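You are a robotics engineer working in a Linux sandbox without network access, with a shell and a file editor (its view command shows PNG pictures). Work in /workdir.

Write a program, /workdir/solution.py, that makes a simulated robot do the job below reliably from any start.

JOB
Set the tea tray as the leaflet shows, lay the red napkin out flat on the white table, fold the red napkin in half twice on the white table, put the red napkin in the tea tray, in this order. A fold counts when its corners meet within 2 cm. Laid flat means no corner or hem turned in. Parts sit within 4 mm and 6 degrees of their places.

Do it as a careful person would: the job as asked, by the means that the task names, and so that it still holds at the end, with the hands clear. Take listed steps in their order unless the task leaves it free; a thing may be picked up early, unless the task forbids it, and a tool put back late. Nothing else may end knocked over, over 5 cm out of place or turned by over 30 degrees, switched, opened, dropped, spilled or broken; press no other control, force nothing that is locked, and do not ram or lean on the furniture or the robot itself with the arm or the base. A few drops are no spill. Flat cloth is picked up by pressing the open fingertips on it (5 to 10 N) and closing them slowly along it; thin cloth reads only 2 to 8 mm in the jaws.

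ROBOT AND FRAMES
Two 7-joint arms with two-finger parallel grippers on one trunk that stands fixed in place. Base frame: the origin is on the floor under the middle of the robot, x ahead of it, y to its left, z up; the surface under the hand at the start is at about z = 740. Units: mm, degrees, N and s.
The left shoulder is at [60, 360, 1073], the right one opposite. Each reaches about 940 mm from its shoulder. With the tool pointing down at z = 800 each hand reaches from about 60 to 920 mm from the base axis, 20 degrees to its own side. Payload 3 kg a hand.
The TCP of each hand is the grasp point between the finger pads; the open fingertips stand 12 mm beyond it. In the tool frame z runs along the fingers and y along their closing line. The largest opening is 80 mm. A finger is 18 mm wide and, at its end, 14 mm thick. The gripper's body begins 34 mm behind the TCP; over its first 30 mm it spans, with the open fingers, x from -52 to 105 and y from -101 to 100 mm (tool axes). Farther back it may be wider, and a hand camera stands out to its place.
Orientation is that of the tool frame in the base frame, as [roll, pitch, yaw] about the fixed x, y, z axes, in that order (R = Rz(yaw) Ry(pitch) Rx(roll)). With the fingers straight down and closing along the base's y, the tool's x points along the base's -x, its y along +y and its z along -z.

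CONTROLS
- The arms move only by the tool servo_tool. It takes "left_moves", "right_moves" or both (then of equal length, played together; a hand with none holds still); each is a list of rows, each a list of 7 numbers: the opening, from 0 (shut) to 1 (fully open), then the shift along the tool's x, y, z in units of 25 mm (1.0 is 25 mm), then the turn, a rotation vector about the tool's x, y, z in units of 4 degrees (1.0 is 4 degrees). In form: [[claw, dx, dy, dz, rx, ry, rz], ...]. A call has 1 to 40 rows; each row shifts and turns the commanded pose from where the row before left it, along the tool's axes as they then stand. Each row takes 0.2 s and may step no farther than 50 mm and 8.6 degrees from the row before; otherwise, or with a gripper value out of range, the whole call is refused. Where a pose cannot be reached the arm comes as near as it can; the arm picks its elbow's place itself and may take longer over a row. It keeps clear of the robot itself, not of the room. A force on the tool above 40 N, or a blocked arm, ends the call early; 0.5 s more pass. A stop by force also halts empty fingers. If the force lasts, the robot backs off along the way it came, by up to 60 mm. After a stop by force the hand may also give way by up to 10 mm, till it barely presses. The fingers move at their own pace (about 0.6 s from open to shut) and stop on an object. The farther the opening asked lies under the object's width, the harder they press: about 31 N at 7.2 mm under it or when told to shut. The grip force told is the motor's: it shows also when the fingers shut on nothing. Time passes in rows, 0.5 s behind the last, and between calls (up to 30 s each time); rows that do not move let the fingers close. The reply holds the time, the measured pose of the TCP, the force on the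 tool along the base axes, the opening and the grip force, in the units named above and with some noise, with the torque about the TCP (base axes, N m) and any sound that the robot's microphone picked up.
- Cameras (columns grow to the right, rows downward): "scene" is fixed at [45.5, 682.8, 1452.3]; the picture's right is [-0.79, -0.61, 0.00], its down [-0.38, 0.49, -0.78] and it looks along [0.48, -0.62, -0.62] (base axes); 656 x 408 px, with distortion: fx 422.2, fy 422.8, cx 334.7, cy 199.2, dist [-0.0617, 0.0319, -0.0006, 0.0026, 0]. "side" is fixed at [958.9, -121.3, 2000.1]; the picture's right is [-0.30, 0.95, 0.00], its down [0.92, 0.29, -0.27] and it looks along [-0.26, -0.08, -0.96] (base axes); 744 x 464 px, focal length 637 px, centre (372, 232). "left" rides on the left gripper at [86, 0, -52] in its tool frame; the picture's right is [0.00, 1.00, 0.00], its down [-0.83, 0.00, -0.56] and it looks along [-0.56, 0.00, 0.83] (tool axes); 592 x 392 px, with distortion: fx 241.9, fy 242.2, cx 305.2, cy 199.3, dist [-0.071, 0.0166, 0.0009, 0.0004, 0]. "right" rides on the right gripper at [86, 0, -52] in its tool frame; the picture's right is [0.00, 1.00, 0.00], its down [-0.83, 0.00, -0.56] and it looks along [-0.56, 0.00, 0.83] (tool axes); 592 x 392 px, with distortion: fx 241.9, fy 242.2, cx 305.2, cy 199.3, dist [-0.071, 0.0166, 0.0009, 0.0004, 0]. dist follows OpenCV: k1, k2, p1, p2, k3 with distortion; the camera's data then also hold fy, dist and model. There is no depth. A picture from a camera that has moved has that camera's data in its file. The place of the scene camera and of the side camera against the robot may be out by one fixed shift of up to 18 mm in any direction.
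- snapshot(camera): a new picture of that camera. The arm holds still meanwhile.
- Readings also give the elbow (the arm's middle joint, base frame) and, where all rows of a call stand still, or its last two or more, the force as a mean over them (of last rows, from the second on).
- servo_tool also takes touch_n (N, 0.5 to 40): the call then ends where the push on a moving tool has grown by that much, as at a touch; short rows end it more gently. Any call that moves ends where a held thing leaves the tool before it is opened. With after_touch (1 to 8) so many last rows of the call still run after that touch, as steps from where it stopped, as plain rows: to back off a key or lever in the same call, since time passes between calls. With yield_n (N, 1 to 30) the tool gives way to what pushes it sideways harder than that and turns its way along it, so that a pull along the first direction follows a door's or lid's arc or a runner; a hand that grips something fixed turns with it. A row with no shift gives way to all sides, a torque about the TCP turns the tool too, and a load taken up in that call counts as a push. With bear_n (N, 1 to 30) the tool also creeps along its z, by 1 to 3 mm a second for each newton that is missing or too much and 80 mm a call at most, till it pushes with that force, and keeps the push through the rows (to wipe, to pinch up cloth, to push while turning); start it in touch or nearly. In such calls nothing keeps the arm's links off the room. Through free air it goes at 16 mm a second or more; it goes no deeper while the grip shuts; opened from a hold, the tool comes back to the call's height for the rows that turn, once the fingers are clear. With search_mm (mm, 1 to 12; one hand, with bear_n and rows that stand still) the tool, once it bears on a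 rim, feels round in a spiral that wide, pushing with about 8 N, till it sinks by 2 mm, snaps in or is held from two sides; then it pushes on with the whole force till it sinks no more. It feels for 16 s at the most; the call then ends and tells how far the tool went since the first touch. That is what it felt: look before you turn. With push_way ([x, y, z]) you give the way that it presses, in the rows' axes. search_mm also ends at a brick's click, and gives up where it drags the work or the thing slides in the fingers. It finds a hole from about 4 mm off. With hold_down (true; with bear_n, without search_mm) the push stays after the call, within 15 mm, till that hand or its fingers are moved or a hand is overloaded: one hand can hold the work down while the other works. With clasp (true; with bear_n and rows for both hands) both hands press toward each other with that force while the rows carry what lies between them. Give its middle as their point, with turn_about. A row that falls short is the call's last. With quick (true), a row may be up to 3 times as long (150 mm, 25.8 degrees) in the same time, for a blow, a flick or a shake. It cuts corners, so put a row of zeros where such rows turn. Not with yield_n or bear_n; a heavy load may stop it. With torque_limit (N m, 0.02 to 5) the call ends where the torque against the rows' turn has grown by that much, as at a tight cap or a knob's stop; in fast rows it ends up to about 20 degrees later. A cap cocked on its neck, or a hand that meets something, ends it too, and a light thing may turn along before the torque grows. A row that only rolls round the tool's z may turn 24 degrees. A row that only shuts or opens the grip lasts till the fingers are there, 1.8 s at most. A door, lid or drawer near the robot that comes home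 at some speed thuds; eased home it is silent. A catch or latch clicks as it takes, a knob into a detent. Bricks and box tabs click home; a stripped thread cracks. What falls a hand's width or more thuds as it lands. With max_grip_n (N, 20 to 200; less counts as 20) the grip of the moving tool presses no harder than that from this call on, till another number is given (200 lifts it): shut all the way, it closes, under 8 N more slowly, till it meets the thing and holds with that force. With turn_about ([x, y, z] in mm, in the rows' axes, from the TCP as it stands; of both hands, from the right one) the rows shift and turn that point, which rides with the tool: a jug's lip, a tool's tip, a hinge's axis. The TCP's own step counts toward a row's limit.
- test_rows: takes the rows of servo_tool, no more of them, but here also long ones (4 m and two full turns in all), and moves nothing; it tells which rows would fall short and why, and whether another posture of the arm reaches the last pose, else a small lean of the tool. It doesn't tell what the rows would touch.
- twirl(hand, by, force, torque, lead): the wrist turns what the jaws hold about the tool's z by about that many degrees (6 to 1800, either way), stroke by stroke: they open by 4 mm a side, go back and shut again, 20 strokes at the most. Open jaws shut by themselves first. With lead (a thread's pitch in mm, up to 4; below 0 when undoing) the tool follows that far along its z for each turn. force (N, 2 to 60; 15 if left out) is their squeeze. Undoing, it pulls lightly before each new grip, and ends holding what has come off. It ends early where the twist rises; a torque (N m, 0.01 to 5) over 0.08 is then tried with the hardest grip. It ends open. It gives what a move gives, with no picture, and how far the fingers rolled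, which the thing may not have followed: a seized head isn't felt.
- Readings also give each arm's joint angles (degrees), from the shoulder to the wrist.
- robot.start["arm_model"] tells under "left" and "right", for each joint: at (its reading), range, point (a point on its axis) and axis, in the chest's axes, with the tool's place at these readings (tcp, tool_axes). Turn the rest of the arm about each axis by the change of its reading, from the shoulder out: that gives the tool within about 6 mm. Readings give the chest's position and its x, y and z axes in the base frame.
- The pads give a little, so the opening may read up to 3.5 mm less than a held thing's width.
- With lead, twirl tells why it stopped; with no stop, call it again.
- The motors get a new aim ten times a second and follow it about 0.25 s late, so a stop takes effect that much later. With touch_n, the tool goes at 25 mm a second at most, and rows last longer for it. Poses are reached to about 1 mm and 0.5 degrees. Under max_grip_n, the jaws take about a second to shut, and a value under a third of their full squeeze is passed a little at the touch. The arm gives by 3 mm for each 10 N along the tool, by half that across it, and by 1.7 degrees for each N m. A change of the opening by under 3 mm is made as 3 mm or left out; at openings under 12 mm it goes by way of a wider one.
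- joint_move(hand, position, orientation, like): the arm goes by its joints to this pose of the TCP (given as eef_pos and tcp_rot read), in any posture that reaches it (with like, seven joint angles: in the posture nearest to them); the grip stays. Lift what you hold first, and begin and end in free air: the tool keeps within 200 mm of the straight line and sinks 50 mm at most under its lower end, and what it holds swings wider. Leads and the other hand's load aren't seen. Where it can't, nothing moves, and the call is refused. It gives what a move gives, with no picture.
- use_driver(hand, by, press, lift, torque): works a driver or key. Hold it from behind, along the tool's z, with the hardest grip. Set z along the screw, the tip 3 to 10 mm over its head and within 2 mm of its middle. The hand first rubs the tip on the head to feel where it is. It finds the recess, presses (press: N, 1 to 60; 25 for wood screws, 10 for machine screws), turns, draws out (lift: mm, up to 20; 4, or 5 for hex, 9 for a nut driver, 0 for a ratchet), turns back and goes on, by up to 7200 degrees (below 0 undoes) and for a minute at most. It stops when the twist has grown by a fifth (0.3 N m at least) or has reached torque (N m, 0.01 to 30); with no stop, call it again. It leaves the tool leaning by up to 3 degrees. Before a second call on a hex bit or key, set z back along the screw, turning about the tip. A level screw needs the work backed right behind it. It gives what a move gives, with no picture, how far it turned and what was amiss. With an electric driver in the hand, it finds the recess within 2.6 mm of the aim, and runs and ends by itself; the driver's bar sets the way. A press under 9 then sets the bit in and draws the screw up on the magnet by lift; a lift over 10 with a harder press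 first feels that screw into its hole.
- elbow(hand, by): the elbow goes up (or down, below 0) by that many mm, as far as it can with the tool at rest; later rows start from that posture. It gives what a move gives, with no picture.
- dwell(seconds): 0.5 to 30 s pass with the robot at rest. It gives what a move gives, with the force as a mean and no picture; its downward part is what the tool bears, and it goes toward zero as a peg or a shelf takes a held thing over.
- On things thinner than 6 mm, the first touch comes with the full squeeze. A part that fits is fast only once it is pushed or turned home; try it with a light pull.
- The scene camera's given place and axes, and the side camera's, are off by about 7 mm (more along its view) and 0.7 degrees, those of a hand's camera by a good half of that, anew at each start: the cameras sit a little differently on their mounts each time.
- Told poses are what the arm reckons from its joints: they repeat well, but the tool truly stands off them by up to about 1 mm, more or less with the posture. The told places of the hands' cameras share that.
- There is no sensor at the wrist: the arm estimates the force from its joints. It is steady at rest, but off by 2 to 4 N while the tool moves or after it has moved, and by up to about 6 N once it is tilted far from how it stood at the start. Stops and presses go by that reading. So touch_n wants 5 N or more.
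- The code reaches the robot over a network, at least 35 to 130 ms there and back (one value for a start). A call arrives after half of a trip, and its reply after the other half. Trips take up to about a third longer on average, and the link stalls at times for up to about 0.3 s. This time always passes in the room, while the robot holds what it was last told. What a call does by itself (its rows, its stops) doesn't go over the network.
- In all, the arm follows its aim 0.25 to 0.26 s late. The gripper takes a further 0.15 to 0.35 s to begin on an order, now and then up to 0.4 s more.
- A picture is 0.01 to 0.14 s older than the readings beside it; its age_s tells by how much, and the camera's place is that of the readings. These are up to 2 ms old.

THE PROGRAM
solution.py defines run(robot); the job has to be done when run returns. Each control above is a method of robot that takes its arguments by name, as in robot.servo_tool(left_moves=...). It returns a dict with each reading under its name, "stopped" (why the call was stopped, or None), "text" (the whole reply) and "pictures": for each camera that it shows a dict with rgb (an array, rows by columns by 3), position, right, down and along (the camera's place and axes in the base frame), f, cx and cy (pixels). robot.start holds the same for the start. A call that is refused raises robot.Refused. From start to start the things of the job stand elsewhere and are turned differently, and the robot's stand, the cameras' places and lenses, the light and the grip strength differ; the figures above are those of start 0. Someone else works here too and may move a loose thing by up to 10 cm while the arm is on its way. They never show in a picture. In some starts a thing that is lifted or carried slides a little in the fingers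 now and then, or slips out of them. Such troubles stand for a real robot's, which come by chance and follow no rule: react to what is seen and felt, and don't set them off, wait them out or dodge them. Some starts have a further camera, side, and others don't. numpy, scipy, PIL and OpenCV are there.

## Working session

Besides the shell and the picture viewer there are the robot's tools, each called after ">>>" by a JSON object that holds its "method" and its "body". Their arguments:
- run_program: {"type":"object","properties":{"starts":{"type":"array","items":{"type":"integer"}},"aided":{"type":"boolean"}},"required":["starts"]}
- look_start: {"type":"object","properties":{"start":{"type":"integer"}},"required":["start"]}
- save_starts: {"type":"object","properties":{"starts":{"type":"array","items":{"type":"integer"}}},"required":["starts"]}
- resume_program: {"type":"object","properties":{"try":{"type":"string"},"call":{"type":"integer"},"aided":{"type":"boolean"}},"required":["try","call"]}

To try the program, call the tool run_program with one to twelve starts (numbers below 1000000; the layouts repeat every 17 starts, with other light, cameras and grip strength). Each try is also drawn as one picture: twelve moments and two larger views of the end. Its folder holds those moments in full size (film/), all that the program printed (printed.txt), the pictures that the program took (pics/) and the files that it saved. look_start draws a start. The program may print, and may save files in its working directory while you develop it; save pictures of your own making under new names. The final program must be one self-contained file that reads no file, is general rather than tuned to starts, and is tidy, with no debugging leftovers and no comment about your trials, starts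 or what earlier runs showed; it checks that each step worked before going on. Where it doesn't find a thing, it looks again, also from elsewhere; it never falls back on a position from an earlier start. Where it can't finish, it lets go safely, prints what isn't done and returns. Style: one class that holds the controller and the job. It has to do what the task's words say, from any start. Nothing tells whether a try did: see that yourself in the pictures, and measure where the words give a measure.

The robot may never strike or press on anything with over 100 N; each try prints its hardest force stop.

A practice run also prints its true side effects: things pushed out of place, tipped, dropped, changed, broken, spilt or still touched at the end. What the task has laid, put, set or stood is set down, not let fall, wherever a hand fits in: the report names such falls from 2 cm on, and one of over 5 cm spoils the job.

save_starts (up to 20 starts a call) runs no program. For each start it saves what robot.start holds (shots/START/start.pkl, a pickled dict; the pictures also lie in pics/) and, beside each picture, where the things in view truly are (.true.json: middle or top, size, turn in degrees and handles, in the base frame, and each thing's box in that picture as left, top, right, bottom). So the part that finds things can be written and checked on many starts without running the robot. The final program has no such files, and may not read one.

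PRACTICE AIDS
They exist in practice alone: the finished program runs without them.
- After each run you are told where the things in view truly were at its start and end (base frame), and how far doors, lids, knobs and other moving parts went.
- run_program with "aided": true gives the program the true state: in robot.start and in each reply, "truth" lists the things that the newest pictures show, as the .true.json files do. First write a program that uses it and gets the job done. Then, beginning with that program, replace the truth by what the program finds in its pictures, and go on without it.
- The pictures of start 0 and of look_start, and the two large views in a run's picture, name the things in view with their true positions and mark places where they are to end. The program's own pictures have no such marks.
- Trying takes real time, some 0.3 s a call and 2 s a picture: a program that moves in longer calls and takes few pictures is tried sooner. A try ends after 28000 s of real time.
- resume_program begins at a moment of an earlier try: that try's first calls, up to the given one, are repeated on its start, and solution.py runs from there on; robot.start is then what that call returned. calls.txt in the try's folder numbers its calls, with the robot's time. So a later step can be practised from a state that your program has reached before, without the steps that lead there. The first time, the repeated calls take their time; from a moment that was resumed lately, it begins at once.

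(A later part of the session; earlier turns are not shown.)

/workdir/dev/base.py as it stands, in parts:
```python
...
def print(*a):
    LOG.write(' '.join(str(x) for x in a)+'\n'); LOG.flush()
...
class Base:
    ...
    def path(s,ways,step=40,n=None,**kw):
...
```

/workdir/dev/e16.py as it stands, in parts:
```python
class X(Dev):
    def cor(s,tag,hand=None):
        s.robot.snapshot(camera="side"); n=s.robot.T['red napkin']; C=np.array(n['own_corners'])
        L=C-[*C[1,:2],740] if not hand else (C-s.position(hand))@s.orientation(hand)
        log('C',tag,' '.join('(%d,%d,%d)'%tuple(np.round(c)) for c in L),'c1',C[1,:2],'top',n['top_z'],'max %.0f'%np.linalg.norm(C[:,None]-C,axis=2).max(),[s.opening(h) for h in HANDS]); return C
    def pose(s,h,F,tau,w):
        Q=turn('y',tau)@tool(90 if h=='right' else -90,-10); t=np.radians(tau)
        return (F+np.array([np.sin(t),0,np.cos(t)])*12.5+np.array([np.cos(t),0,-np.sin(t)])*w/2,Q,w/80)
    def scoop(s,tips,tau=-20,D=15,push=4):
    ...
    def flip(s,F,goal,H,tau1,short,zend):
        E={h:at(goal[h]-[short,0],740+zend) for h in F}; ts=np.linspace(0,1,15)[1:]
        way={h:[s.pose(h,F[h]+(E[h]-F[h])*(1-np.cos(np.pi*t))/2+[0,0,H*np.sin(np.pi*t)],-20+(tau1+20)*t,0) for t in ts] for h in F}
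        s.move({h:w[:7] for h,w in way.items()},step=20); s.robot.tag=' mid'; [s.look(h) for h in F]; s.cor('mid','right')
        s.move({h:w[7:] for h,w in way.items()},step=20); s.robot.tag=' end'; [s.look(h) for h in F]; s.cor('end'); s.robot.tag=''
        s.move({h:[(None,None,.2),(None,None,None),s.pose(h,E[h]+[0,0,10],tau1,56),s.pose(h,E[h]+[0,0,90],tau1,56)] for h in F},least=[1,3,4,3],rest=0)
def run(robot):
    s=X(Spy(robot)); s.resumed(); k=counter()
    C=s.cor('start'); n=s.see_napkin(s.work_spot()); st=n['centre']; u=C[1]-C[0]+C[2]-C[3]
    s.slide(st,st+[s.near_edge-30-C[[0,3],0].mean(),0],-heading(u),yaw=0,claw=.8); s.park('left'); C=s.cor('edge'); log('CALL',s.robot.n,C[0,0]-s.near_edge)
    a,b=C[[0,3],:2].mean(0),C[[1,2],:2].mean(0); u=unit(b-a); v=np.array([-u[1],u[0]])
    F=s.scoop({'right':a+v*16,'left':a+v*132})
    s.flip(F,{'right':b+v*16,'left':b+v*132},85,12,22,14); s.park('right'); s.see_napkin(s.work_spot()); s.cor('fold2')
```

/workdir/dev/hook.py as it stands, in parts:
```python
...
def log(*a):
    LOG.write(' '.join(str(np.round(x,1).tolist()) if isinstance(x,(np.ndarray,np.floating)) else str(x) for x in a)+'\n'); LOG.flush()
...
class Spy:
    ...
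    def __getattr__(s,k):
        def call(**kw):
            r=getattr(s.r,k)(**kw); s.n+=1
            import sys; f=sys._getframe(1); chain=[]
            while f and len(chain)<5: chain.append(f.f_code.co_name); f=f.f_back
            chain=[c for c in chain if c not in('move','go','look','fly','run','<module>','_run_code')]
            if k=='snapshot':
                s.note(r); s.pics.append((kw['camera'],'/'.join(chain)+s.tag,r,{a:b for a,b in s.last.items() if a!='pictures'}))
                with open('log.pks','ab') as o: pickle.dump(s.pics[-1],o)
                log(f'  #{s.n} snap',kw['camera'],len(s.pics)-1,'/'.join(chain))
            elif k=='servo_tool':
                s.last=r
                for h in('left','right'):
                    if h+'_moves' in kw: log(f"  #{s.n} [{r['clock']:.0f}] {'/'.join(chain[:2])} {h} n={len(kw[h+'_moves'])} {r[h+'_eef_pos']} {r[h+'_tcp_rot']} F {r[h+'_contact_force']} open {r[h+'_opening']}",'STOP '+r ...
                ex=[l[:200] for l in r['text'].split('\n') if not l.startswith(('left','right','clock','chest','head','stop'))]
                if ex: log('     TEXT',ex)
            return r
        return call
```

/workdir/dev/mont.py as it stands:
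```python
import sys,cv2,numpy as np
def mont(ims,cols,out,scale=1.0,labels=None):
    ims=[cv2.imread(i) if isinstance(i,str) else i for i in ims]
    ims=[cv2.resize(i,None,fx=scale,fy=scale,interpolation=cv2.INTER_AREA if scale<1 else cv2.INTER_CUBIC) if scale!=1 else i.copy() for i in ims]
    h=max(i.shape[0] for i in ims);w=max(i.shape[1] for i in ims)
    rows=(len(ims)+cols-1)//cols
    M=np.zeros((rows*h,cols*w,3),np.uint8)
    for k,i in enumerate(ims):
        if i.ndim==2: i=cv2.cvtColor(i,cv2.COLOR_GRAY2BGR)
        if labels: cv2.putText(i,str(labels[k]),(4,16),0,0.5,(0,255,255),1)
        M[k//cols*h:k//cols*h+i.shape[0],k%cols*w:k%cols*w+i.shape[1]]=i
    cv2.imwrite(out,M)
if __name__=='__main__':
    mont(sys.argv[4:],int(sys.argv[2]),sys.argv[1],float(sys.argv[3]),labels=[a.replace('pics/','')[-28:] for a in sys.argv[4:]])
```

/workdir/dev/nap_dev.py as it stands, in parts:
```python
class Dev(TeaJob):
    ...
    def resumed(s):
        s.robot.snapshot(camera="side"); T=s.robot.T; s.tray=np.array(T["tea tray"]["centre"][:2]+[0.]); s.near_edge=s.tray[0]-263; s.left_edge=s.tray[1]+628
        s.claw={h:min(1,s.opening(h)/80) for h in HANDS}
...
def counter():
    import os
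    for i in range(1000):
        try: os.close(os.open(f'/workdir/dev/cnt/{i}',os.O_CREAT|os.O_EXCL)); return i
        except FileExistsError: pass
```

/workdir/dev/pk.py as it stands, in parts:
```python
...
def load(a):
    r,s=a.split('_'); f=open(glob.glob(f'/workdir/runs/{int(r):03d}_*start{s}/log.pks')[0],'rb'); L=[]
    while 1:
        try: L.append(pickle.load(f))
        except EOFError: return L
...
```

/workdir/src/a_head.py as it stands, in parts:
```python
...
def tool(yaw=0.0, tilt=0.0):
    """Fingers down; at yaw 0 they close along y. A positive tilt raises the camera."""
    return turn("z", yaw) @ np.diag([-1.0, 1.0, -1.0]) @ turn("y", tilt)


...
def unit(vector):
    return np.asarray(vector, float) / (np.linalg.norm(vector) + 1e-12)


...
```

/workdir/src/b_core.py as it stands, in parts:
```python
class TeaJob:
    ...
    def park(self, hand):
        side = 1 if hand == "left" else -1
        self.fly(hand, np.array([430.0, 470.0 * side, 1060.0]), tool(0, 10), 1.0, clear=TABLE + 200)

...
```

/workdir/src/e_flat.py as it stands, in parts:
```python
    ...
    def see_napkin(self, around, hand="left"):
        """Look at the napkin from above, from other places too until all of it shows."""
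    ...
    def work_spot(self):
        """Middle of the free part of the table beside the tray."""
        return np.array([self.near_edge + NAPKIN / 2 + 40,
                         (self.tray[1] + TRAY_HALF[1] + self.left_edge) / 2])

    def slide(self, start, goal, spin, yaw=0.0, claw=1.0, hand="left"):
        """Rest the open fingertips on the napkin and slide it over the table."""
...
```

```bash
cd /workdir; python3 - <<'E'
import pickle
f=open('runs/025_start12/log.pks','rb'); P=[]
while True:
    try: P.append(pickle.load(f))
    except EOFError: break
for i in (6,9,12,15,16):
    print(i,P[i][1]); print(P[i][3]['text'][:1500]); print()
E
tail -5 runs/025_start12/calls.txt | cut -c1-300; cat runs/025_start12/printed.txt | tail
```

```text
6 scoop shut
clock: 172.6
left_eef_pos: [349.5, 206.8, 765.2]
left_tcp_rot: [159.2, 9.5, 86.8]
left_contact_force: [2.6, 0.8, 5.2]
left_mean force: [2.53, 0.7, 5.23]
left_wrist_torque: [-0.44, -0.01, 0.06]
left_opening: 2.4
left_finger_force: 28.7
left_joint angles: [-30.1, -91.9, 124.4, 167.3, 141.5, 69.5, -114.9]
left_elbow: [-178.1, 143.8, 1016.0]
right_eef_pos: [355.5, 91.5, 771.3]
right_tcp_rot: [-159.4, 9.6, -86.5]
right_contact_force: [0.2, 1.7, -1.4]
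right_mean force: [0.2, 1.7, -1.32]
right_wrist_torque: [-0.2, -0.19, -0.16]
right_opening: 2.0
right_finger_force: 31.1
right_joint angles: [11.6, 40.3, 40.8, 127.4, -98.8, 30.0, 41.7]
right_elbow: [295.9, -257.2, 1274.0]
left joints allow a turn about the tool's z of: [100.0, 0.0]
right joints allow a turn about the tool's z of: [80.0, -250.0]
chest position: [0.0, 0.0, 1072.9]
chest axes: [[1.0, 0.0, 0.0], [0.0, 1.0, 0.0], [0.0, 0.0, 1.0]]
head pan, tilt: [-10.7, 50.0]

9 flip mid
clock: 173.9
left_eef_pos: [362.4, 206.8, 793.1]
left_tcp_rot: [163.1, 9.7, 86.8]
left_contact_force: [2.1, 0.9, -1.7]
left_wrist_torque: [-0.34, 0.07, 0.1]
left_opening: 2.0
left_finger_force: 28.1
left_joint angles: [-32.1, -99.1, 117.0, 168.2, 133.9, 82.1, -113.9]
left_elbow: [-160.0, 135.1, 985.9]
left hand out of reach, approached as far as the arm can: row 3 (row 3: the arm would meet the other arm; short by 4.0 mm and 0.0 degrees)
right_eef_pos: [365.0, 90.7, 799.3]
right_tcp_rot: [-163.5, 9.4, -87.5]
right_contact_force: [0.2, 3.3, 0.6]
right_wrist_torque: [-0.48, 0.0, -0.19]
right_opening: 2.0
right_finger_force: 30.4
right_joint angles: [7.3, 37.3, 43.9, 128.6, -86.6, 27.8, 30.3]
right_elbow: [290.0, -273.0, 1287.8]
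left joints allow a turn about the tool's z of: [90.0, 0.0]
right joints allow a turn about the tool's z of: [90.0, -230.0]
chest position: [0.0, 0.1, 1072.9]
chest axes: [[1.0, 0.0, 0.0], [0.0, 1.0, 0.0], [0.0, 0.0, 1.0]]
head pan, tilt: [-10.7, 50.0]

12 flip end
clock: 174.8
left_eef_pos: [368.1, 206.9, 796.1]
left_tcp_rot: [163.5, 9.7, 86.9]
left_contact_force: [2.0, 1.4, -2.3]
left_wrist_torque: [-0.48, 0.13, 0.05]
left_opening: 2.0
left_finger_force: 27.5
left_joint angles: [-34.5, -98.7, 115.0, 167.3, 132.0, 82.5, -115.3]
left_elbow: [-151.1, 124.1, 990.9]
left hand out of reach, approached as far as the arm can: row 1 (row 1: the arm would meet the other arm; short by 13.0 mm and 1.0 degrees)
right_eef_pos: [381.1, 91.1, 805.4]
right_tcp_rot: [-165.2, 9.8, -87.6]
right_contact_force: [1.1, 3.6, -2.4]
right_wrist_torque: [-0.44, -0.01, -0.27]
right_opening: 2.0
right_finger_force: 30.5
right_joint angles: [5.0, 38.0, 44.7, 127.4, -82.4, 27.0, 24.6]
right_elbow: [294.9, -280.8, 1286.0]
left joints allow a turn about the tool's z of: [90.0, 0.0]
right joints allow a turn about the tool's z of: [140.0, -230.0]
chest position: [-0.1, 0.1, 1072.9]
chest axes: [[1.0, 0.0, 0.0001], [0.0, 1.0, -0.0001], [-0.0001, 0.0001, 1.0]]
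head pan, tilt: [-10.7, 50.0]

15 see_napkin/see_napkin
clock: 182.8
left_eef_pos: [371.8, 206.5, 831.0]
left_tcp_rot: [164.0, 9.6, 87.5]
left_contact_force: [3.1, 1.7, -3.8]
left_wrist_torque: [-0.31, 0.17, 0.01]
left_opening: 58.1
left_finger_force: 0.0
left_joint angles: [-35.8, -98.7, 106.5, 168.4, 123.5, 85.1, -115.8]
left_elbow: [-144.1, 115.0, 1002.3]
left hand out of reach, approached as far as the arm can: row 2 (row 2: the arm would meet the robot's body; short by 23.0 mm and 7.0 degrees)
right_eef_pos: [430.7, -470.5, 1057.8]
right_tcp_rot: [179.8, -10.1, -179.9]
right_contact_force: [-1.5, 3.0, -1.0]
right_wrist_torque: [-0.17, -0.27, 0.11]
right_opening: 79.9
right_finger_force: 0.1
right_joint angles: [-124.5, 48.3, 119.7, 138.5, -38.6, 84.9, 18.3]
right_elbow: [1.0, -572.8, 1313.9]
left joints allow a turn about the tool's z of: [90.0, 0.0]
chest position: [0.0, 0.0, 1072.9]
chest axes: [[1.0, 0.0, 0.0], [0.0, 1.0, 0.0], [0.0, 0.0, 1.0]]
head pan, tilt: [-10.7, 50.0]

16 see_napkin/see_napkin
clock: 184.1
left_eef_pos: [371.6, 206.5, 832.5]
left_tcp_rot: [164.0, 9.6, 87.9]
left_contact_force: [2.8, 1.0, -3.6]
left_wrist_torque: [-0.39, 0.23, -0.04]
left_opening: 79.9
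left_finger_force: 0.0
left_joint angles: [-35.7, -98.6, 106.2, 168.4, 123.1, 85.0, -115.2]
left_elbow: [-145.3, 115.1, 1003.0]
left hand out of reach, approached as far as the arm can: row 1 (row 1: the arm would meet the robot's body; short by 22.0 mm and 7.0 degrees)
right_eef_pos: [430.6, -470.5, 1057.8]
right_tcp_rot: [179.8, -10.1, -179.9]
right_contact_force: [-1.6, 3.0, -1.0]
right_wrist_torque: [-0.17, -0.28, 0.11]
right_opening: 79.9
right_finger_force: 0.0
right_joint angles: [-124.5, 48.3, 119.7, 138.5, -38.6, 84.9, 18.3]
right_elbow: [1.0, -572.8, 1313.9]
left joints allow a turn about the tool's z of: [90.0, 0.0]
chest position: [0.0, 0.0, 1072.9]
chest axes: [[1.0, 0.0, 0.0], [0.0, 1.0, 0.0], [0.0, 0.0, 1.0]]
head pan, tilt: [-10.7, 50.0]

105 185.0 s snapshot
106 185.8 s servo_tool
107 185.9 s snapshot
108 186.7 s servo_tool
109 186.7 s snapshot
  File "solution.py", line 369, in run
    s.flip(F,{'right':b+v*16,'left':b+v*132},85,12,22,14); s.park('right'); s.see_napkin(s.work_spot()); s.cor('fold2')
                                                                            ~~~~~~~~~~~~^^^^^^^^^^^^^^^
  File "solution.py", line 314, in see_napkin
    n=super().see_napkin(around,hand); s.truth(f"c{np.round(n['centre']-s.tray[:2])} yaw {n['yaw']} size {n['size'].round()} gap {n['gaps'].max():.0f} area {n['area']/310**2:.2f}"); return n
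  File "solution.py", line 218, in see_napkin
    raise RuntimeError("the napkin cannot be found")
RuntimeError: the napkin cannot be found
```

```bash
cd /workdir; python3 - <<'E'
import pickle, numpy as np
s=pickle.load(open('shots/0/start.pkl','rb'))
m=s['arm_model']
print(m.keys())
for h in ('left','right'):
    print(h)
    for k,v in m[h].items():
        if isinstance(v,list) and isinstance(v[0],dict):
            for j in v: print('  ',j)
        else: print(' ',k,v)
E
cat dev/e13.py; cat dev/g.sh; cat dev/pk.py
```

```text
dict_keys(['left', 'right'])
left
  at [7.04, 5.4, 4.59, 115.01, -0.53, 59.63, 11.86]
  range [[-164.0, 164.0], [-99.0, 99.0], [-164.0, 164.0], [6.0, 174.0], [-164.0, 164.0], [-33.0, 179.0], [-209.0, 119.0]]
  point [[60.0, 360.0, 0.0], [60.0, 360.0, 0.0], [89.5, 356.3, 314.6], [170.0, 339.8, 306.9], [535.1, 263.7, 183.7], [535.1, 263.7, 183.7], [621.2, 245.7, 76.6]]
  axis [[0.0, 0.0, -1.0], [0.1226, 0.9925, 0.0], [-0.0935, 0.0116, -0.9956], [0.2014, 0.9795, -0.0075], [-0.8441, 0.1774, 0.506], [0.2059, 0.9786, 0.0004], [0.0004, -0.0005, 1.0]]
  slides [False, False, False, False, False, False, False]
  tcp [621.1, 245.7, -23.4]
  tool_axes [[-1.0, 0.0004, 0.0004], [0.0004, 1.0, 0.0005], [-0.0004, 0.0005, -1.0]]
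right
  at [5.66, -3.72, 5.02, 131.52, 0.42, 52.25, 10.43]
  range [[-164.0, 164.0], [-99.0, 99.0], [-164.0, 164.0], [6.0, 174.0], [-164.0, 164.0], [-33.0, 179.0], [-209.0, 119.0]]
  point [[60.0, -360.0, 0.0], [60.0, -360.0, 0.0], [39.6, -362.0, 315.3], [120.5, -346.7, 320.7], [468.5, -282.1, 150.4], [468.5, -282.1, 150.4], [554.9, -266.2, 43.3]]
  axis [[0.0, 0.0, 1.0], [-0.0987, 0.9951, 0.0], [-0.0645, -0.0064, 0.9979], [-0.1852, 0.9827, -0.0057], [0.777, 0.1429, -0.6131], [-0.1808, 0.9835, 0.0001], [-0.0011, -0.0001, -1.0]]
  slides [False, False, False, False, False, False, False]
  tcp [554.8, -266.2, -56.7]
  tool_axes [[-1.0, 0.0002, 0.0011], [0.0002, 1.0, -0.0001], [-0.0011, -0.0001, -1.0]]
class X(Dev):
    def cor(s,tag):
        s.robot.snapshot(camera="side" if s.side else "scene"); n=s.robot.T['red napkin']; C=np.array(n['own_corners'])[s.order]
        M=C[:,:2].mean(0); L=np.c_[C[:,:2]-M,C[:,2]-740]
        if s.stage==1:
            e=[C[a,:2]-C[b,:2] for a,b in((3,0),(2,1))]
            log('C',tag,'top-bottom',*[np.round(x).astype(int) for x in e],'top',n['top_z'],[s.opening(h) for h in HANDS])
        else: log('C',tag,' '.join('(%d,%d,%d)'%tuple(np.round(c)) for c in L),'top',n['top_z'],'max %.0f'%np.linalg.norm(C[:,None]-C,axis=2).max(),[s.opening(h) for h in HANDS])
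        return C[:,:2]
    def midfold(s,g,Q,u,w,N,hang):
        s.both([{h:at(g[h],900) for h in g}],Q,w/80); s.both([{h:at(g[h],785) for h in g}],Q); s.both([{h:at(g[h],760) for h in g}],Q,rest=0)
        s.move({h:[(None,None,None),(None,None,0)] for h in g},least=[7,6],rest=3,bear_n=N); o=[s.opening(h) for h in g]
        P=lambda d,z:{h:at(g[h]+u*d,753+z) for h in g}
        s.both([P(0,5),P(0,5),P(0,35)],Q,least=[1,2,4],rest=0); o+=[s.opening(h) for h in g]
        s.both([P(0,60),P(35,hang+25)],Q,step=20); s.robot.tag=' up'; [s.look(h) for h in g]; o+=[s.opening(h) for h in g]; log('OPEN',o)
        if s.stage==2: s.cor('up')
        s.both([P(20,hang),P(-25,hang*.72),P(-hang*.8,25),P(-hang,8)],Q,step=15); s.robot.tag=' end'; [s.look(h) for h in g]; s.robot.tag=''
        s.move({h:[(None,None,.4),(None,None,None),(P(-hang,75)[h],None,None)] for h in g},least=[1,2,4],rest=0)
    def carry(s,n,w):
        u=-axes(n['yaw'])[1]; end=n['centre']+u*n['size'][1]/2; g=end+u*(5-w/2); Q=tool(n['yaw'])
        s.park('left'); s.fly('right',at(g,790),Q,w/80,clear=900); s.go('right',(at(g,764),None,None),rest=0)
        s.go('right',(None,None,None),(None,None,0),least=[7,6],rest=3,bear_n=8); o=[s.opening('right')]; s.robot.tag=' cpinch'; s.look('right')
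        t=s.tray[:2]+[0,48+15-77+w/2]; rim=s.tray[1]+185
        s.go('right',(at(g,759),None,None),(None,None,None),(at(g+u*15,790),None,None),(at([t[0],t[1]+40],790),tool(),None),(at(t,768),None,None),step=12); o+=[s.opening('right')]
        s.robot.tag=' cend'; s.look('right'); s.robot.tag=''; log('CARRY',w,o)
        s.go('right',(None,None,.45),(None,None,None),(at(t,850),None,None),least=[1,2,4],rest=0)
        s.see_napkin(s.tray[:2]+[0,60],'right'); s.cor('tray'); s.park('right')
def run(robot):
    s=X(Spy(robot)); s.side='side' in robot.start['pictures']; s.setup(); k=counter(); s.park('right')
    n=s.lay_flat(s.see_napkin(s.work_spot()))
    w1,wc=[40,80][k%2],[50,70][k//2%2]; log('VAR',s.L,w1,wc,'call',s.robot.n)
    C=np.array(s.robot.T['red napkin']['own_corners'])[:,:2]; s.order=[int(np.argmax(C@d)) for d in((-1,-1),(-1,1),(1,1),(1,-1))]; C=C[s.order]; s.stage=1
    u=unit(C[2]-C[1]+C[3]-C[0]); v=np.array([-u[1],u[0]]); yaw=heading(u)
    s.midfold({'left':(C[1]+C[2])/2-v*20,'right':(C[0]+C[3])/2+v*20},{'left':tool(yaw-90),'right':tool(yaw+90)},u,w1,7,155-w1/2+5)
    s.park('right'); n=s.see_napkin(s.work_spot()); s.cor('fold1')
    s.slide(n['centre'],s.work_spot()+[-10,-50],-90-n['yaw'],yaw=0,claw=.8); n=s.see_napkin(s.work_spot()); C=s.cor('turned'); s.stage=2; log('CALL',s.robot.n)
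    a,b=(C[0]+C[3])/2,(C[1]+C[2])/2; u=unit(b-a); v=np.array([-u[1],u[0]]); yaw=heading(u); m=(a+b)/2+u*8
    s.midfold({'left':m+v*(150-25),'right':m+v*20},{'left':tool(yaw-90,-15),'right':tool(yaw+90,-15)},u,80,10,125); s.park('right')
    n=s.see_napkin(s.work_spot()); s.cor('fold2'); log('CALL',s.robot.n)
    s.slide(n['centre'],s.tray[:2]+[-40,185+110],90-n['yaw'],yaw=-45,claw=.8); n=s.see_napkin(s.work_spot()-[0,80]); s.cor('turned2')
    s.carry(n,wc)
#!/bin/bash
# g.sh run pattern-from  starts...
r=$1; from=$2; shift; shift
for s in "$@"; do echo == $s; sed -n "/$from/,\$p" /workdir/runs/$(printf %03d $r)_start$s/log.txt | grep -E "^[A-Z]|STOP" | sed 's/, /,/g; s/\.0\b//g' | cut -c1-150; done
import sys,pickle,glob,cv2,numpy as np
sys.path.insert(0,'/workdir/dev')
from mont import mont
def load(a):
    r,s=a.split('_'); f=open(glob.glob(f'/workdir/runs/{int(r):03d}_*start{s}/log.pks')[0],'rb'); L=[]
    while 1:
        try: L.append(pickle.load(f))
        except EOFError: return L
if __name__=='__main__':
    # pk.py run_start[,..] cols scale  sel(cam or tag substring or index list) [crop x0,x1,y0,y1]
    ims=[];lab=[]
    for a in sys.argv[1].split(','):
        L=load(a); sel=sys.argv[4]
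        if sel[0].isdigit() or sel[0]=='-': ids=[i%len(L) for p in sel.split(',') for i in (range(*map(int,p.split(':'))) if ':' in p else [int(p)])]
        else: ids=[i for i,x in enumerate(L) if sel in x[0]+' '+x[1]]
        for i in ids:
            c,t,r,l=L[i]; im=r['pictures'][c]['rgb'][:,:,::-1].copy()
            if len(sys.argv)>5: x0,x1,y0,y1=map(int,sys.argv[5].split(',')); im=im[y0:y1,x0:x1].copy()
            im=np.clip(im*(220/np.percentile(im,99)),0,255).astype(np.uint8)
            ims.append(im); lab.append(f'{a.split("_")[1]}:{i} {t[-22:]}')
    mont(ims,int(sys.argv[2]),'/workdir/v/a.png',float(sys.argv[3]),lab); print(len(ims))
```

```bash
cd /workdir; python3 - <<'E'
s=open('dev/hook.py').read()
s=s.replace("ex=[l[:200] for l in r['text'].split('\\n') if not l.startswith(('left','right','clock','chest','head','stop'))]","ex=[l[:200] for l in r['text'].split('\\n') if not l.startswith(('left_','right_','left joints','right joints','clock','chest','head','stop'))]")
s=s.replace("            return r\n        return call","            elif k in('joint_move','elbow'):\n                s.last=r; h=kw['hand']; log(f\"  #{s.n} [{r['clock']:.0f}] {k} {'/'.join(chain[:2])} {h} {r[h+'_eef_pos']} {r[h+'_tcp_rot']} J {r[h+'_joint angles']}\",'STOP '+r['stopped'][:110] if r['stopped'] else '')\n            return r\n        return call")
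open('dev/hook.py','w').write(s)
s=open('dev/e16.py').read()
s=s.replace("tool(90 if h=='right' else -90,-10)","tool(90 if h=='right' else -90,0)")
i=s.index('def run')
s=s[:i]+'''def run(robot):
    s=X(Spy(robot)); s.resumed(); k=counter(); C=s.cor('edge')
    off,H,short=[(45,85,22),(72,85,22),(58,70,20)][k%3]; log('VAR',off,H,short)
    a,b=C[[0,3],:2].mean(0),C[[1,2],:2].mean(0); u=unit(b-a); v=np.array([-u[1],u[0]])
    F=s.scoop({'right':a+v*off})
    s.flip(F,{'right':b+v*off},H,12,short,14); s.park('right'); s.see_napkin(s.work_spot()); s.cor('fold2')
'''
open('dev/e17.py','w').write(s)
E
rm -f dev/cnt/*; cat src/a_head.py src/b_core.py src/e_flat.py dev/hook.py dev/nap_dev.py dev/e17.py > solution.py
```

```text
(no output)
```

>>> {"method": "resume_program", "body": {"try": "025_start12", "call": 80, "aided": true}}

```text
start 12: the program ran to its end; ended at 187 s after 20 calls; force stops 0; side effects: none; picture: runs/026_start12/film.png
truly, at the start (base frame, mm): tea glass middle [501.0, -24.0, 784.0], turned 87.0 degrees; tea infuser middle [470.0, -502.0, 776.0], turned -30.0 degrees; sugar pot middle [420.0, -335.0, 768.0], turned 45.0 degrees; sugar pot lid middle [414.0, -101.0, 756.0], turned 109.0 degrees; milk jug middle [423.0, -228.0, 774.0], turned 96.0 degrees; red napkin middle [651.0, 157.0, 744.0], its own corners [[678.0, 115.0, 741.0], [816.0, 285.0, 741.0], [609.0, 139.0, 741.0], [481.0, 39.0, 741.0]], 70% lying open; white table top [675.0, -167.0, 740.0], turned 90.0 degrees; tea tray top [625.0, -212.0, 747.0], turned -90.0 degrees; tea tray middle [625.0, -260.0, 750.0], turned -90.0 degrees; leaflet middle [874.0, -157.0, 873.0], turned -90.0 degrees
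truly, at the end (base frame, mm): tea glass middle [711.0, -389.0, 791.0], turned 87.0 degrees; tea infuser middle [470.0, -502.0, 776.0], turned -30.0 degrees; sugar pot middle [420.0, -335.0, 768.0], turned 45.0 degrees; sugar pot lid middle [539.0, -388.0, 763.0], turned 106.0 degrees; milk jug middle [423.0, -228.0, 774.0], turned 96.0 degrees; red napkin middle [571.0, 147.0, 744.0], its own corners [[654.0, 73.0, 741.0], [638.0, 71.0, 742.0], [647.0, 76.0, 741.0], [640.0, 76.0, 743.0]], 27% lying open; white table top [675.0, -167.0, 740.0], turned 90.0 degrees; tea tray top [625.0, -212.0, 747.0], turned -90.0 degrees; tea tray middle [625.0, -260.0, 750.0], turned -90.0 degrees
truly, parts that move: pizza box lid flap turns from 90 (shut) to 0 (open) degrees: 0 at the start, 0 to 0 on the way, 0 at the end; pizza box right lid wing turns from 90 (shut) to 0 (open) degrees: 0 at the start, 0 to 0 on the way, 0 at the end; pizza box lid turns from 90 (shut) to 0 (open) degrees: 0 at the start, 0 to 0 on the way, 0 at the end; pizza box left lid wing turns from 90 (shut) to 0 (open) degrees: 0 at the start, 0 to 0 on the way, 0 at the end; pizza box back wall turns from 90 (shut) to 0 (open) degrees: -0 at the start, -0 to -0 on the way, -0 at the end
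```

>>> {"method": "resume_program", "body": {"try": "025_start12", "call": 80, "aided": true}}

```text
start 12: the program ran to its end; ended at 187 s after 20 calls; force stops 0; side effects: none; picture: runs/027_start12/film.png
truly, at the start (base frame, mm): tea glass middle [501.0, -24.0, 784.0], turned 87.0 degrees; tea infuser middle [470.0, -502.0, 776.0], turned -30.0 degrees; sugar pot middle [420.0, -335.0, 768.0], turned 45.0 degrees; sugar pot lid middle [414.0, -101.0, 756.0], turned 109.0 degrees; milk jug middle [423.0, -228.0, 774.0], turned 96.0 degrees; red napkin middle [651.0, 157.0, 744.0], its own corners [[678.0, 115.0, 741.0], [816.0, 285.0, 741.0], [609.0, 139.0, 741.0], [481.0, 39.0, 741.0]], 70% lying open; white table top [675.0, -167.0, 740.0], turned 90.0 degrees; tea tray top [625.0, -212.0, 747.0], turned -90.0 degrees; tea tray middle [625.0, -260.0, 750.0], turned -90.0 degrees; leaflet middle [874.0, -157.0, 873.0], turned -90.0 degrees
truly, at the end (base frame, mm): tea glass middle [711.0, -389.0, 791.0], turned 87.0 degrees; tea infuser middle [470.0, -502.0, 776.0], turned -30.0 degrees; sugar pot middle [420.0, -335.0, 768.0], turned 45.0 degrees; sugar pot lid middle [539.0, -388.0, 763.0], turned 106.0 degrees; milk jug middle [423.0, -228.0, 774.0], turned 96.0 degrees; red napkin middle [571.0, 148.0, 744.0], its own corners [[654.0, 75.0, 741.0], [638.0, 71.0, 742.0], [647.0, 76.0, 741.0], [641.0, 77.0, 743.0]], 27% lying open; white table top [675.0, -167.0, 740.0], turned 90.0 degrees; tea tray top [625.0, -212.0, 747.0], turned -90.0 degrees; tea tray middle [625.0, -260.0, 750.0], turned -90.0 degrees
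truly, parts that move: pizza box lid flap turns from 90 (shut) to 0 (open) degrees: 0 at the start, 0 to 0 on the way, 0 at the end; pizza box right lid wing turns from 90 (shut) to 0 (open) degrees: 0 at the start, 0 to 0 on the way, 0 at the end; pizza box lid turns from 90 (shut) to 0 (open) degrees: 0 at the start, 0 to 0 on the way, 0 at the end; pizza box right back ear turns from 90 (shut) to 0 (open) degrees: 0 at the start, 0 to 0 on the way, 0 at the end; pizza box left lid wing turns from 90 (shut) to 0 (open) degrees: 0 at the start, 0 to 0 on the way, 0 at the end; pizza box back wall turns from 90 (shut) to 0 (open) degrees: -0 at the start, -0 to -0 on the way, -0 at the end
```

```bash
cd /workdir; for r in 026 027; do grep -E "^[A-Z]|STOP|TEXT" runs/${r}_start12/log.txt | cut -c1-220; done; python3 dev/pk.py 26_12,27_12 4 0.55 "right"
```

```text
C edge (-308,2,1) (0,0,2) (10,6,1) (-303,6,0) c1 [637.0, 71.0] top 754.0 max 318 [78.2, 79.9]
VAR 45 85 22
C shut (42,4,-16) (50,-256,123) (44,-264,127) (41,7,-2) c1 [638.0, 71.0] top 785.0 max 304 [78.2, 2.0]
C mid (43,-1,-14) (48,-141,123) (42,-150,125) (42,5,-3) c1 [638.0, 71.0] top 869.0 max 204 [78.2, 2.0]
C end (-6,6,39) (0,0,2) (9,6,1) (-12,8,28) c1 [638.0, 71.0] top 779.0 max 41 [78.2, 2.0]
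NAP c[-52. 403.] yaw 0.0 size [153. 158.] gap 9 area 0.23 [[29, 333, 1], [13, 331, 2], [22, 336, 1], [15, 336, 3]] open 0.27 top 760.0 
C fold2 (16,2,1) (0,0,2) (9,5,1) (2,5,3) c1 [638.0, 71.0] top 760.0 max 16 [78.2, 79.9]
C edge (-308,2,1) (0,0,2) (10,6,1) (-303,6,0) c1 [637.0, 71.0] top 754.0 max 318 [78.2, 79.9]
VAR 72 85 22
C shut (72,15,-6) (75,-255,125) (69,-263,129) (67,14,1) c1 [638.0, 71.0] top 778.0 max 310 [78.2, 2.0]
C mid (73,2,-6) (75,-142,121) (69,-151,123) (68,3,1) c1 [638.0, 71.0] top 860.0 max 200 [78.2, 2.0]
C end (8,6,28) (0,0,2) (9,5,1) (-1,10,21) c1 [638.0, 71.0] top 770.0 max 28 [78.2, 2.0]
     TEXT ['right hand out of reach, approached as far as the arm can: row 7 (row 7: the arm is stretched; short by 7.0 mm and 0.0 degrees)']
NAP c[-52. 403.] yaw 0.0 size [153. 158.] gap 9 area 0.23 [[29, 335, 1], [13, 331, 2], [22, 336, 1], [16, 337, 3]] open 0.27 top 760.0 
C fold2 (16,4,1) (0,0,2) (9,5,1) (3,6,3) c1 [638.0, 71.0] top 760.0 max 17 [78.2, 79.9]
8
```

View /workdir/v/a.png

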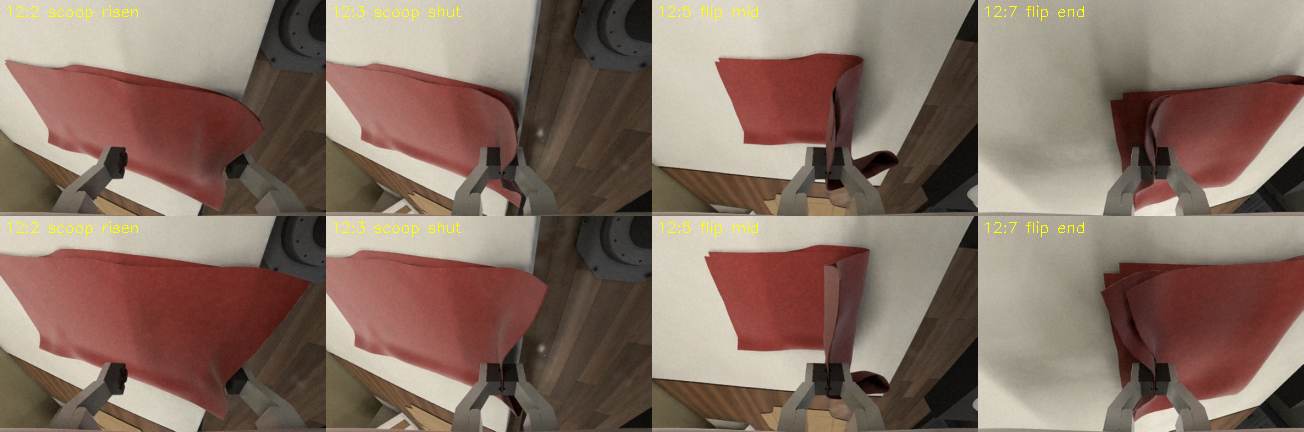

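```bash
cd /workdir; python3 dev/pk.py 26_12,27_12 2 2.2 "see_napkin" 180,430,60,260
```

```text
2
```

View /workdir/v/a.png

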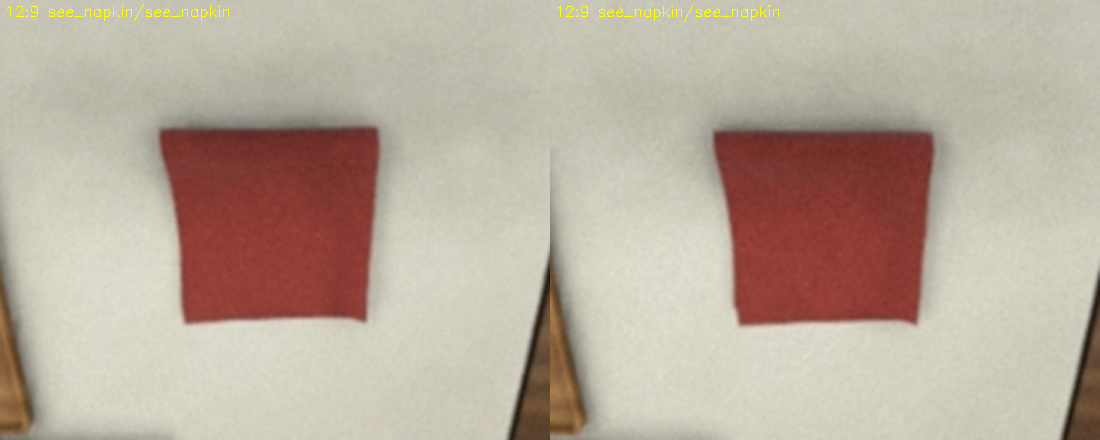

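```bash
cd /workdir; python3 - <<'E'
s=open('dev/e17.py').read()
i=s.index('def run')
s=s[:i]+'''def run(robot):
    s=X(Spy(robot)); s.resumed(); k=counter(); C=s.cor('start')
    n=s.see_napkin(s.work_spot()); s.slide(n['centre'],np.array([s.near_edge-30+155,s.tray[1]+185+155+20]),-n['yaw'],yaw=0,claw=.8); s.park('left'); C=s.cor('edge')
    log('CALL',s.robot.n)
    C=C[[int(np.argmax(C[:,:2]@d)) for d in((-1,-1),(1,-1),(1,1),(-1,1))]]
    H,short=[(85,25),(110,25)][k%2]; log('VAR',H,short,C)
    a,b=C[[0,3],:2].mean(0),C[[1,2],:2].mean(0)
    F=s.scoop({'right':a})
    s.flip(F,{'right':b},H,12,short,14); s.park('right'); s.see_napkin(s.work_spot()); s.cor('fold1')
'''
open('dev/e18.py','w').write(s)
E
rm -f dev/cnt/*; cat src/a_head.py src/b_core.py src/e_flat.py dev/hook.py dev/nap_dev.py dev/e18.py > solution.py
```

```text
(no output)
```

>>> {"method": "resume_program", "body": {"try": "022_start6", "call": 57, "aided": true}}

```text
start 6: the program ran to its end; ended at 164 s after 28 calls; force stops 0; side effects: none; picture: runs/028_start6/film.png
truly, at the start (base frame, mm): tea glass middle [416.0, 10.0, 784.0], turned 124.0 degrees; tea infuser middle [437.0, -465.0, 776.0], turned 53.0 degrees; sugar pot middle [417.0, -356.0, 768.0], turned 29.0 degrees; sugar pot lid middle [424.0, -104.0, 756.0], turned 105.0 degrees; milk jug middle [437.0, -193.0, 774.0], turned 101.0 degrees; red napkin middle [546.0, 214.0, 744.0], its own corners [[584.0, 180.0, 741.0], [671.0, 381.0, 741.0], [512.0, 185.0, 741.0], [416.0, 53.0, 741.0]], 70% lying open; white table top [675.0, -117.0, 740.0], turned 90.0 degrees; tea tray top [625.0, -162.0, 747.0], turned -90.0 degrees; tea tray middle [625.0, -210.0, 750.0], turned -90.0 degrees; leaflet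 middle [891.0, -250.0, 873.0], turned -87.0 degrees
truly, at the end (base frame, mm): tea glass middle [710.0, -338.0, 791.0], turned 123.0 degrees; tea infuser middle [437.0, -465.0, 776.0], turned 53.0 degrees; sugar pot middle [417.0, -356.0, 768.0], turned 29.0 degrees; sugar pot lid middle [539.0, -338.0, 763.0], turned 105.0 degrees; milk jug middle [437.0, -193.0, 774.0], turned 101.0 degrees; red napkin middle [562.0, 154.0, 745.0], its own corners [[644.0, -8.0, 741.0], [648.0, 302.0, 741.0], [505.0, 188.0, 757.0], [510.0, 148.0, 751.0]], 47% lying open; white table top [675.0, -117.0, 740.0], turned 90.0 degrees; tea tray top [625.0, -162.0, 747.0], turned -90.0 degrees
truly, parts that move: pizza box lid flap turns from 90 (shut) to 0 (open) degrees: 0 at the start, 0 to 0 on the way, 0 at the end; pizza box right lid wing turns from 90 (shut) to 0 (open) degrees: 0 at the start, 0 to 0 on the way, 0 at the end; pizza box lid turns from 90 (shut) to 0 (open) degrees: 0 at the start, 0 to 0 on the way, 0 at the end; pizza box left lid wing turns from 90 (shut) to 0 (open) degrees: 0 at the start, 0 to 0 on the way, 0 at the end
```

```bash
cd /workdir; for r in 028; do grep -E "^[A-Z]|STOP|TEXT" runs/${r}_start6/log.txt | cut -c1-220; done; python3 dev/pk.py 28_6 3 0.7 "t "
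```

```text
C start (-2,-309,1) (0,0,1) (-313,4,1) (-311,-303,1) c1 [715.0, 341.0] top 746.0 max 441 [79.5, 80.0]
NAP c[-66. 400.] yaw 0.0 size [312. 314.] gap 12 area 0.96 [[88, 242, 1], [90, 551, 1], [-223, 555, 1], [-221, 248, 1]] open 0.98 top 746.0 
C edge (-4,-307,1) (0,0,1) (-313,9,-2) (-312,-301,-2) c1 [648.0, 301.0] top 745.0 max 442 [78.0, 80.0]
CALL 10
VAR 85 25 [[336.0, 0.0, 738.0], [644.0, -6.0, 741.0], [648.0, 301.0, 741.0], [335.0, 310.0, 738.0]]
C shut (161,-259,125) (-147,-263,126) (-150,35,20) (149,35,23) c1 [648.0, 302.0] top 772.0 max 441 [78.0, 2.0]
C mid (159,-144,120) (-150,-150,121) (-45,76,106) (29,70,106) c1 [648.0, 302.0] top 854.0 max 309 [78.0, 2.0]
C end (-4,-310,1) (0,0,1) (-143,-115,17) (-138,-154,11) c1 [648.0, 302.0] top 772.0 max 310 [78.0, 2.0]
     TEXT ['right hand out of reach, approached as far as the arm can: row 7 (row 7: the arm is stretched; short by 8.0 mm and 0.0 degrees)']
NAP c[-53. 363.] yaw -0.5 size [151. 317.] gap 13 area 0.44 [[19, 202, 1], [23, 512, 1], [-120, 398, 17], [-115, 358, 11]] open 0.47 top 772.0 
C fold1 (-4,-310,1) (0,0,1) (-143,-114,17) (-138,-154,11) c1 [648.0, 302.0] top 772.0 max 310 [78.0, 80.0]
6
```

View /workdir/v/a.png

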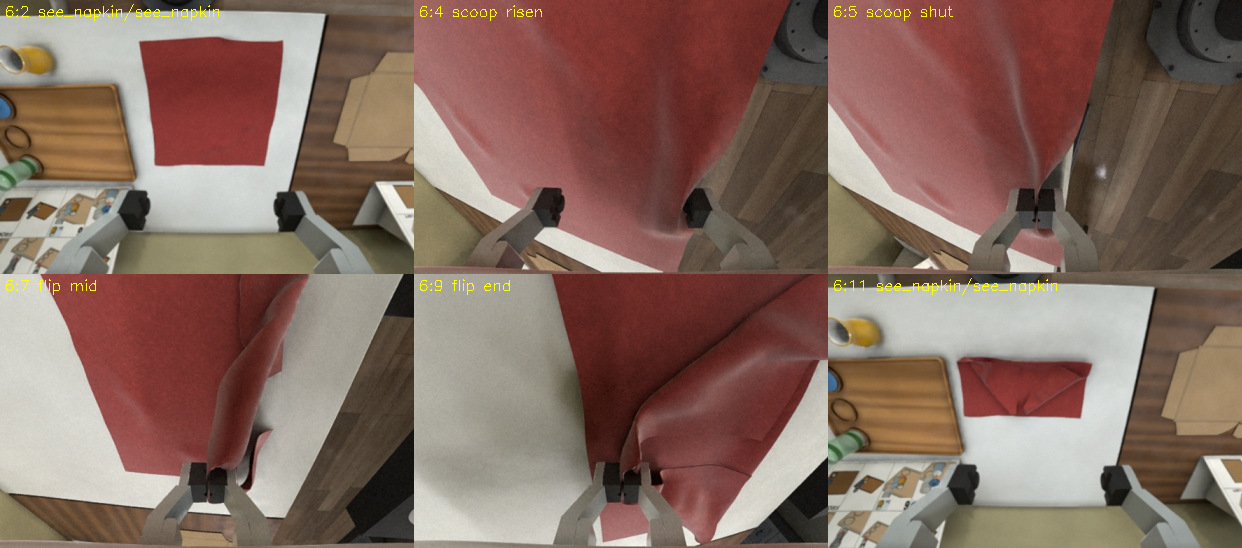

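```bash
cd /workdir; python3 - <<'E'
import re,glob,numpy as np,ast
for s in range(12):
    L=open(f'runs/022_start{s}/log.txt').read().split('\n')
    i=[k for k,l in enumerate(L) if l.startswith('VAR')]
    if not i: continue
    i=i[0]
    nap=[l for l in L[:i] if l.startswith('NAP')][-1]
    C=np.array(ast.literal_eval(re.search(r'\[\[.*\]\]',nap).group(0)),float)
    o=[int(np.argmax(C[:,:2]@d)) for d in((-1,-1),(-1,1),(1,1),(1,-1))]; Z=C[o,2]; C=C[o,:2]
    u=C[2]-C[1]+C[3]-C[0]; u/=np.linalg.norm(u); v=np.array([-u[1],u[0]])
    P=(C-C.mean(0))@np.array([u,v]).T
    f=[l for l in L[i:] if l.startswith('C fold1')][0]
    print(s,L[i],o,P.round().astype(int).tolist(),Z,f[8:60])
E
```

```text
0 VAR 0 80 50 call 59 [3, 2, 1, 0] [[-154, -153], [-155, 153], [153, 154], [156, -154]] [ 1. 13.  1.  1.] top-bottom [3, -6] [6, -6] top 764.0 [79.9, 79.9]
1 VAR 1 80 50 call 63 [3, 2, 1, 0] [[-151, -153], [-156, 153], [154, 153], [153, -153]] [ 1. 14.  1.  1.] top-bottom [1, -8] [3, -8] top 765.0 [79.9, 79.9]
2 VAR 2 40 50 call 61 [3, 2, 1, 0] [[-151, -154], [-158, 154], [153, 155], [156, -155]] [ 1. 10.  1.  1.] top-bottom [7, -8] [5, -7] top 756.0 [80.0, 80.0]
3 VAR 3 80 70 call 65 [3, 2, 1, 0] [[-149, -156], [-160, 156], [153, 155], [156, -155]] [1. 1. 1. 1.] top-bottom [4, -5] [0, -7] top 765.0 [79.9, 79.9]
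4 VAR 4 40 70 call 61 [3, 2, 1, 0] [[-151, -154], [-157, 154], [155, 154], [153, -154]] [ 1. 14.  1.  1.] top-bottom [7, -6] [5, -6] top 756.0 [80.1, 79.6]
5 VAR 5 40 50 call 83 [3, 2, 1, 0] [[-149, -157], [-161, 157], [154, 153], [156, -153]] [1. 1. 1. 1.] top-bottom [8, -5] [3, -7] top 754.0 [80.0, 80.0]
6 VAR 6 40 50 call 57 [3, 2, 1, 0] [[-152, -153], [-159, 153], [154, 154], [157, -154]] [1. 1. 1. 1.] top-bottom [6, -6] [3, -6] top 754.0 [80.0, 80.0]Traceback (most recent call last):
  File "<stdin>", line 12, in <module>
IndexError: list index out of range
```

```bash
cd /workdir; python3 - <<'E'
import sys; sys.path.insert(0,'dev')
from pk import load
from mont import mont
import numpy as np,cv2
ims=[];lab=[]
for s in (0,1,4,7):
    L=load(f'22_{s}')
    i=[k for k,x in enumerate(L) if 'midfold' in x[1]][0]
    j=[k for k in range(i) if L[k][0]=='left'][-1]
    im=L[j][2]['pictures']['left']['rgb'][20:270,160:450,::-1]
    im=np.clip(im*(220/np.percentile(im,99)),0,255).astype(np.uint8)
    n=[t for t in L[j][2]['truth'] if t['name']=='red napkin'][0]
    ims.append(im); lab.append(f"{s} {[c[2]-740 for c in n['own_corners']]}")
mont(ims,4,'v/a.png',1.25,lab)
E
grep -E "^NAP" runs/022_start0/log.txt | head -12 | cut -c1-170
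```

```text
NAP c[-40. 445.] yaw 13.0 size [289. 293.] gap 75 area 0.69 [[10, 411, 1], [73, 620, 1], [-63, 406, 1], [-142, 265, 1]] open 0.7 top 765.0 
NAP c[-43. 405.] yaw 10.0 size [302. 292.] gap 78 area 0.70 [[0, 365, 1], [81, 575, 1], [-79, 361, 1], [-166, 233, 1]] open 0.71 top 765.0 
NAP c[-58. 419.] yaw 9.0 size [308. 296.] gap 63 area 0.75 [[-15, 380, 1], [78, 586, 1], [-117, 410, 1], [-180, 245, 1]] open 0.76 top 769.0 
NAP c[-83. 437.] yaw 2.5 size [307. 306.] gap 63 area 0.78 [[-40, 398, 1], [68, 597, 1], [-162, 449, 1], [-215, 273, 1]] open 0.79 top 769.0 
NAP c[-65. 425.] yaw 4.0 size [309. 300.] gap 60 area 0.82 [[9, 347, 1], [85, 583, 1], [-143, 434, 1], [-204, 260, 1]] open 0.83 top 769.0 
NAP c[-85. 448.] yaw 0.0 size [308. 309.] gap 51 area 0.85 [[-16, 366, 1], [74, 599, 1], [-177, 483, 1], [-228, 289, 1]] open 0.85 top 767.0 
NAP c[-60. 393.] yaw 1.5 size [307. 302.] gap 53 area 0.84 [[11, 307, 1], [97, 543, 1], [-151, 423, 1], [-206, 233, 1]] open 0.85 top 766.0 
NAP c[-73. 419.] yaw -0.5 size [311. 308.] gap 45 area 0.87 [[-9, 329, 1], [91, 559, 1], [-176, 478, 1], [-225, 261, 1]] open 0.89 top 766.0 
NAP c[-86. 430.] yaw -4.0 size [309. 312.] gap 45 area 0.92 [[-21, 342, 1], [85, 569, 1], [-227, 588, 13], [-239, 279, 1]] open 0.93 top 766.0 
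NAP c[-84. 432.] yaw -3.0 size [312. 312.] gap 12 area 0.95 [[68, 264, 1], [85, 569, 1], [-227, 588, 13], [-239, 279, 1]] open 0.98 top 753.0 
NAP c[-70. 408.] yaw 0.0 size [308. 312.] gap 9 area 0.95 [[90, 247, 1], [90, 556, 1], [-218, 557, 13], [-220, 252, 1]] open 0.98 top 753.0 
NAP c[-135.  408.] yaw -3.0 size [157. 317.] gap 13 area 0.48 [[-62, 244, 2], [-57, 557, 2], [-63, 563, 1], [-65, 250, 1]] open 0.5 top 764.0 
```

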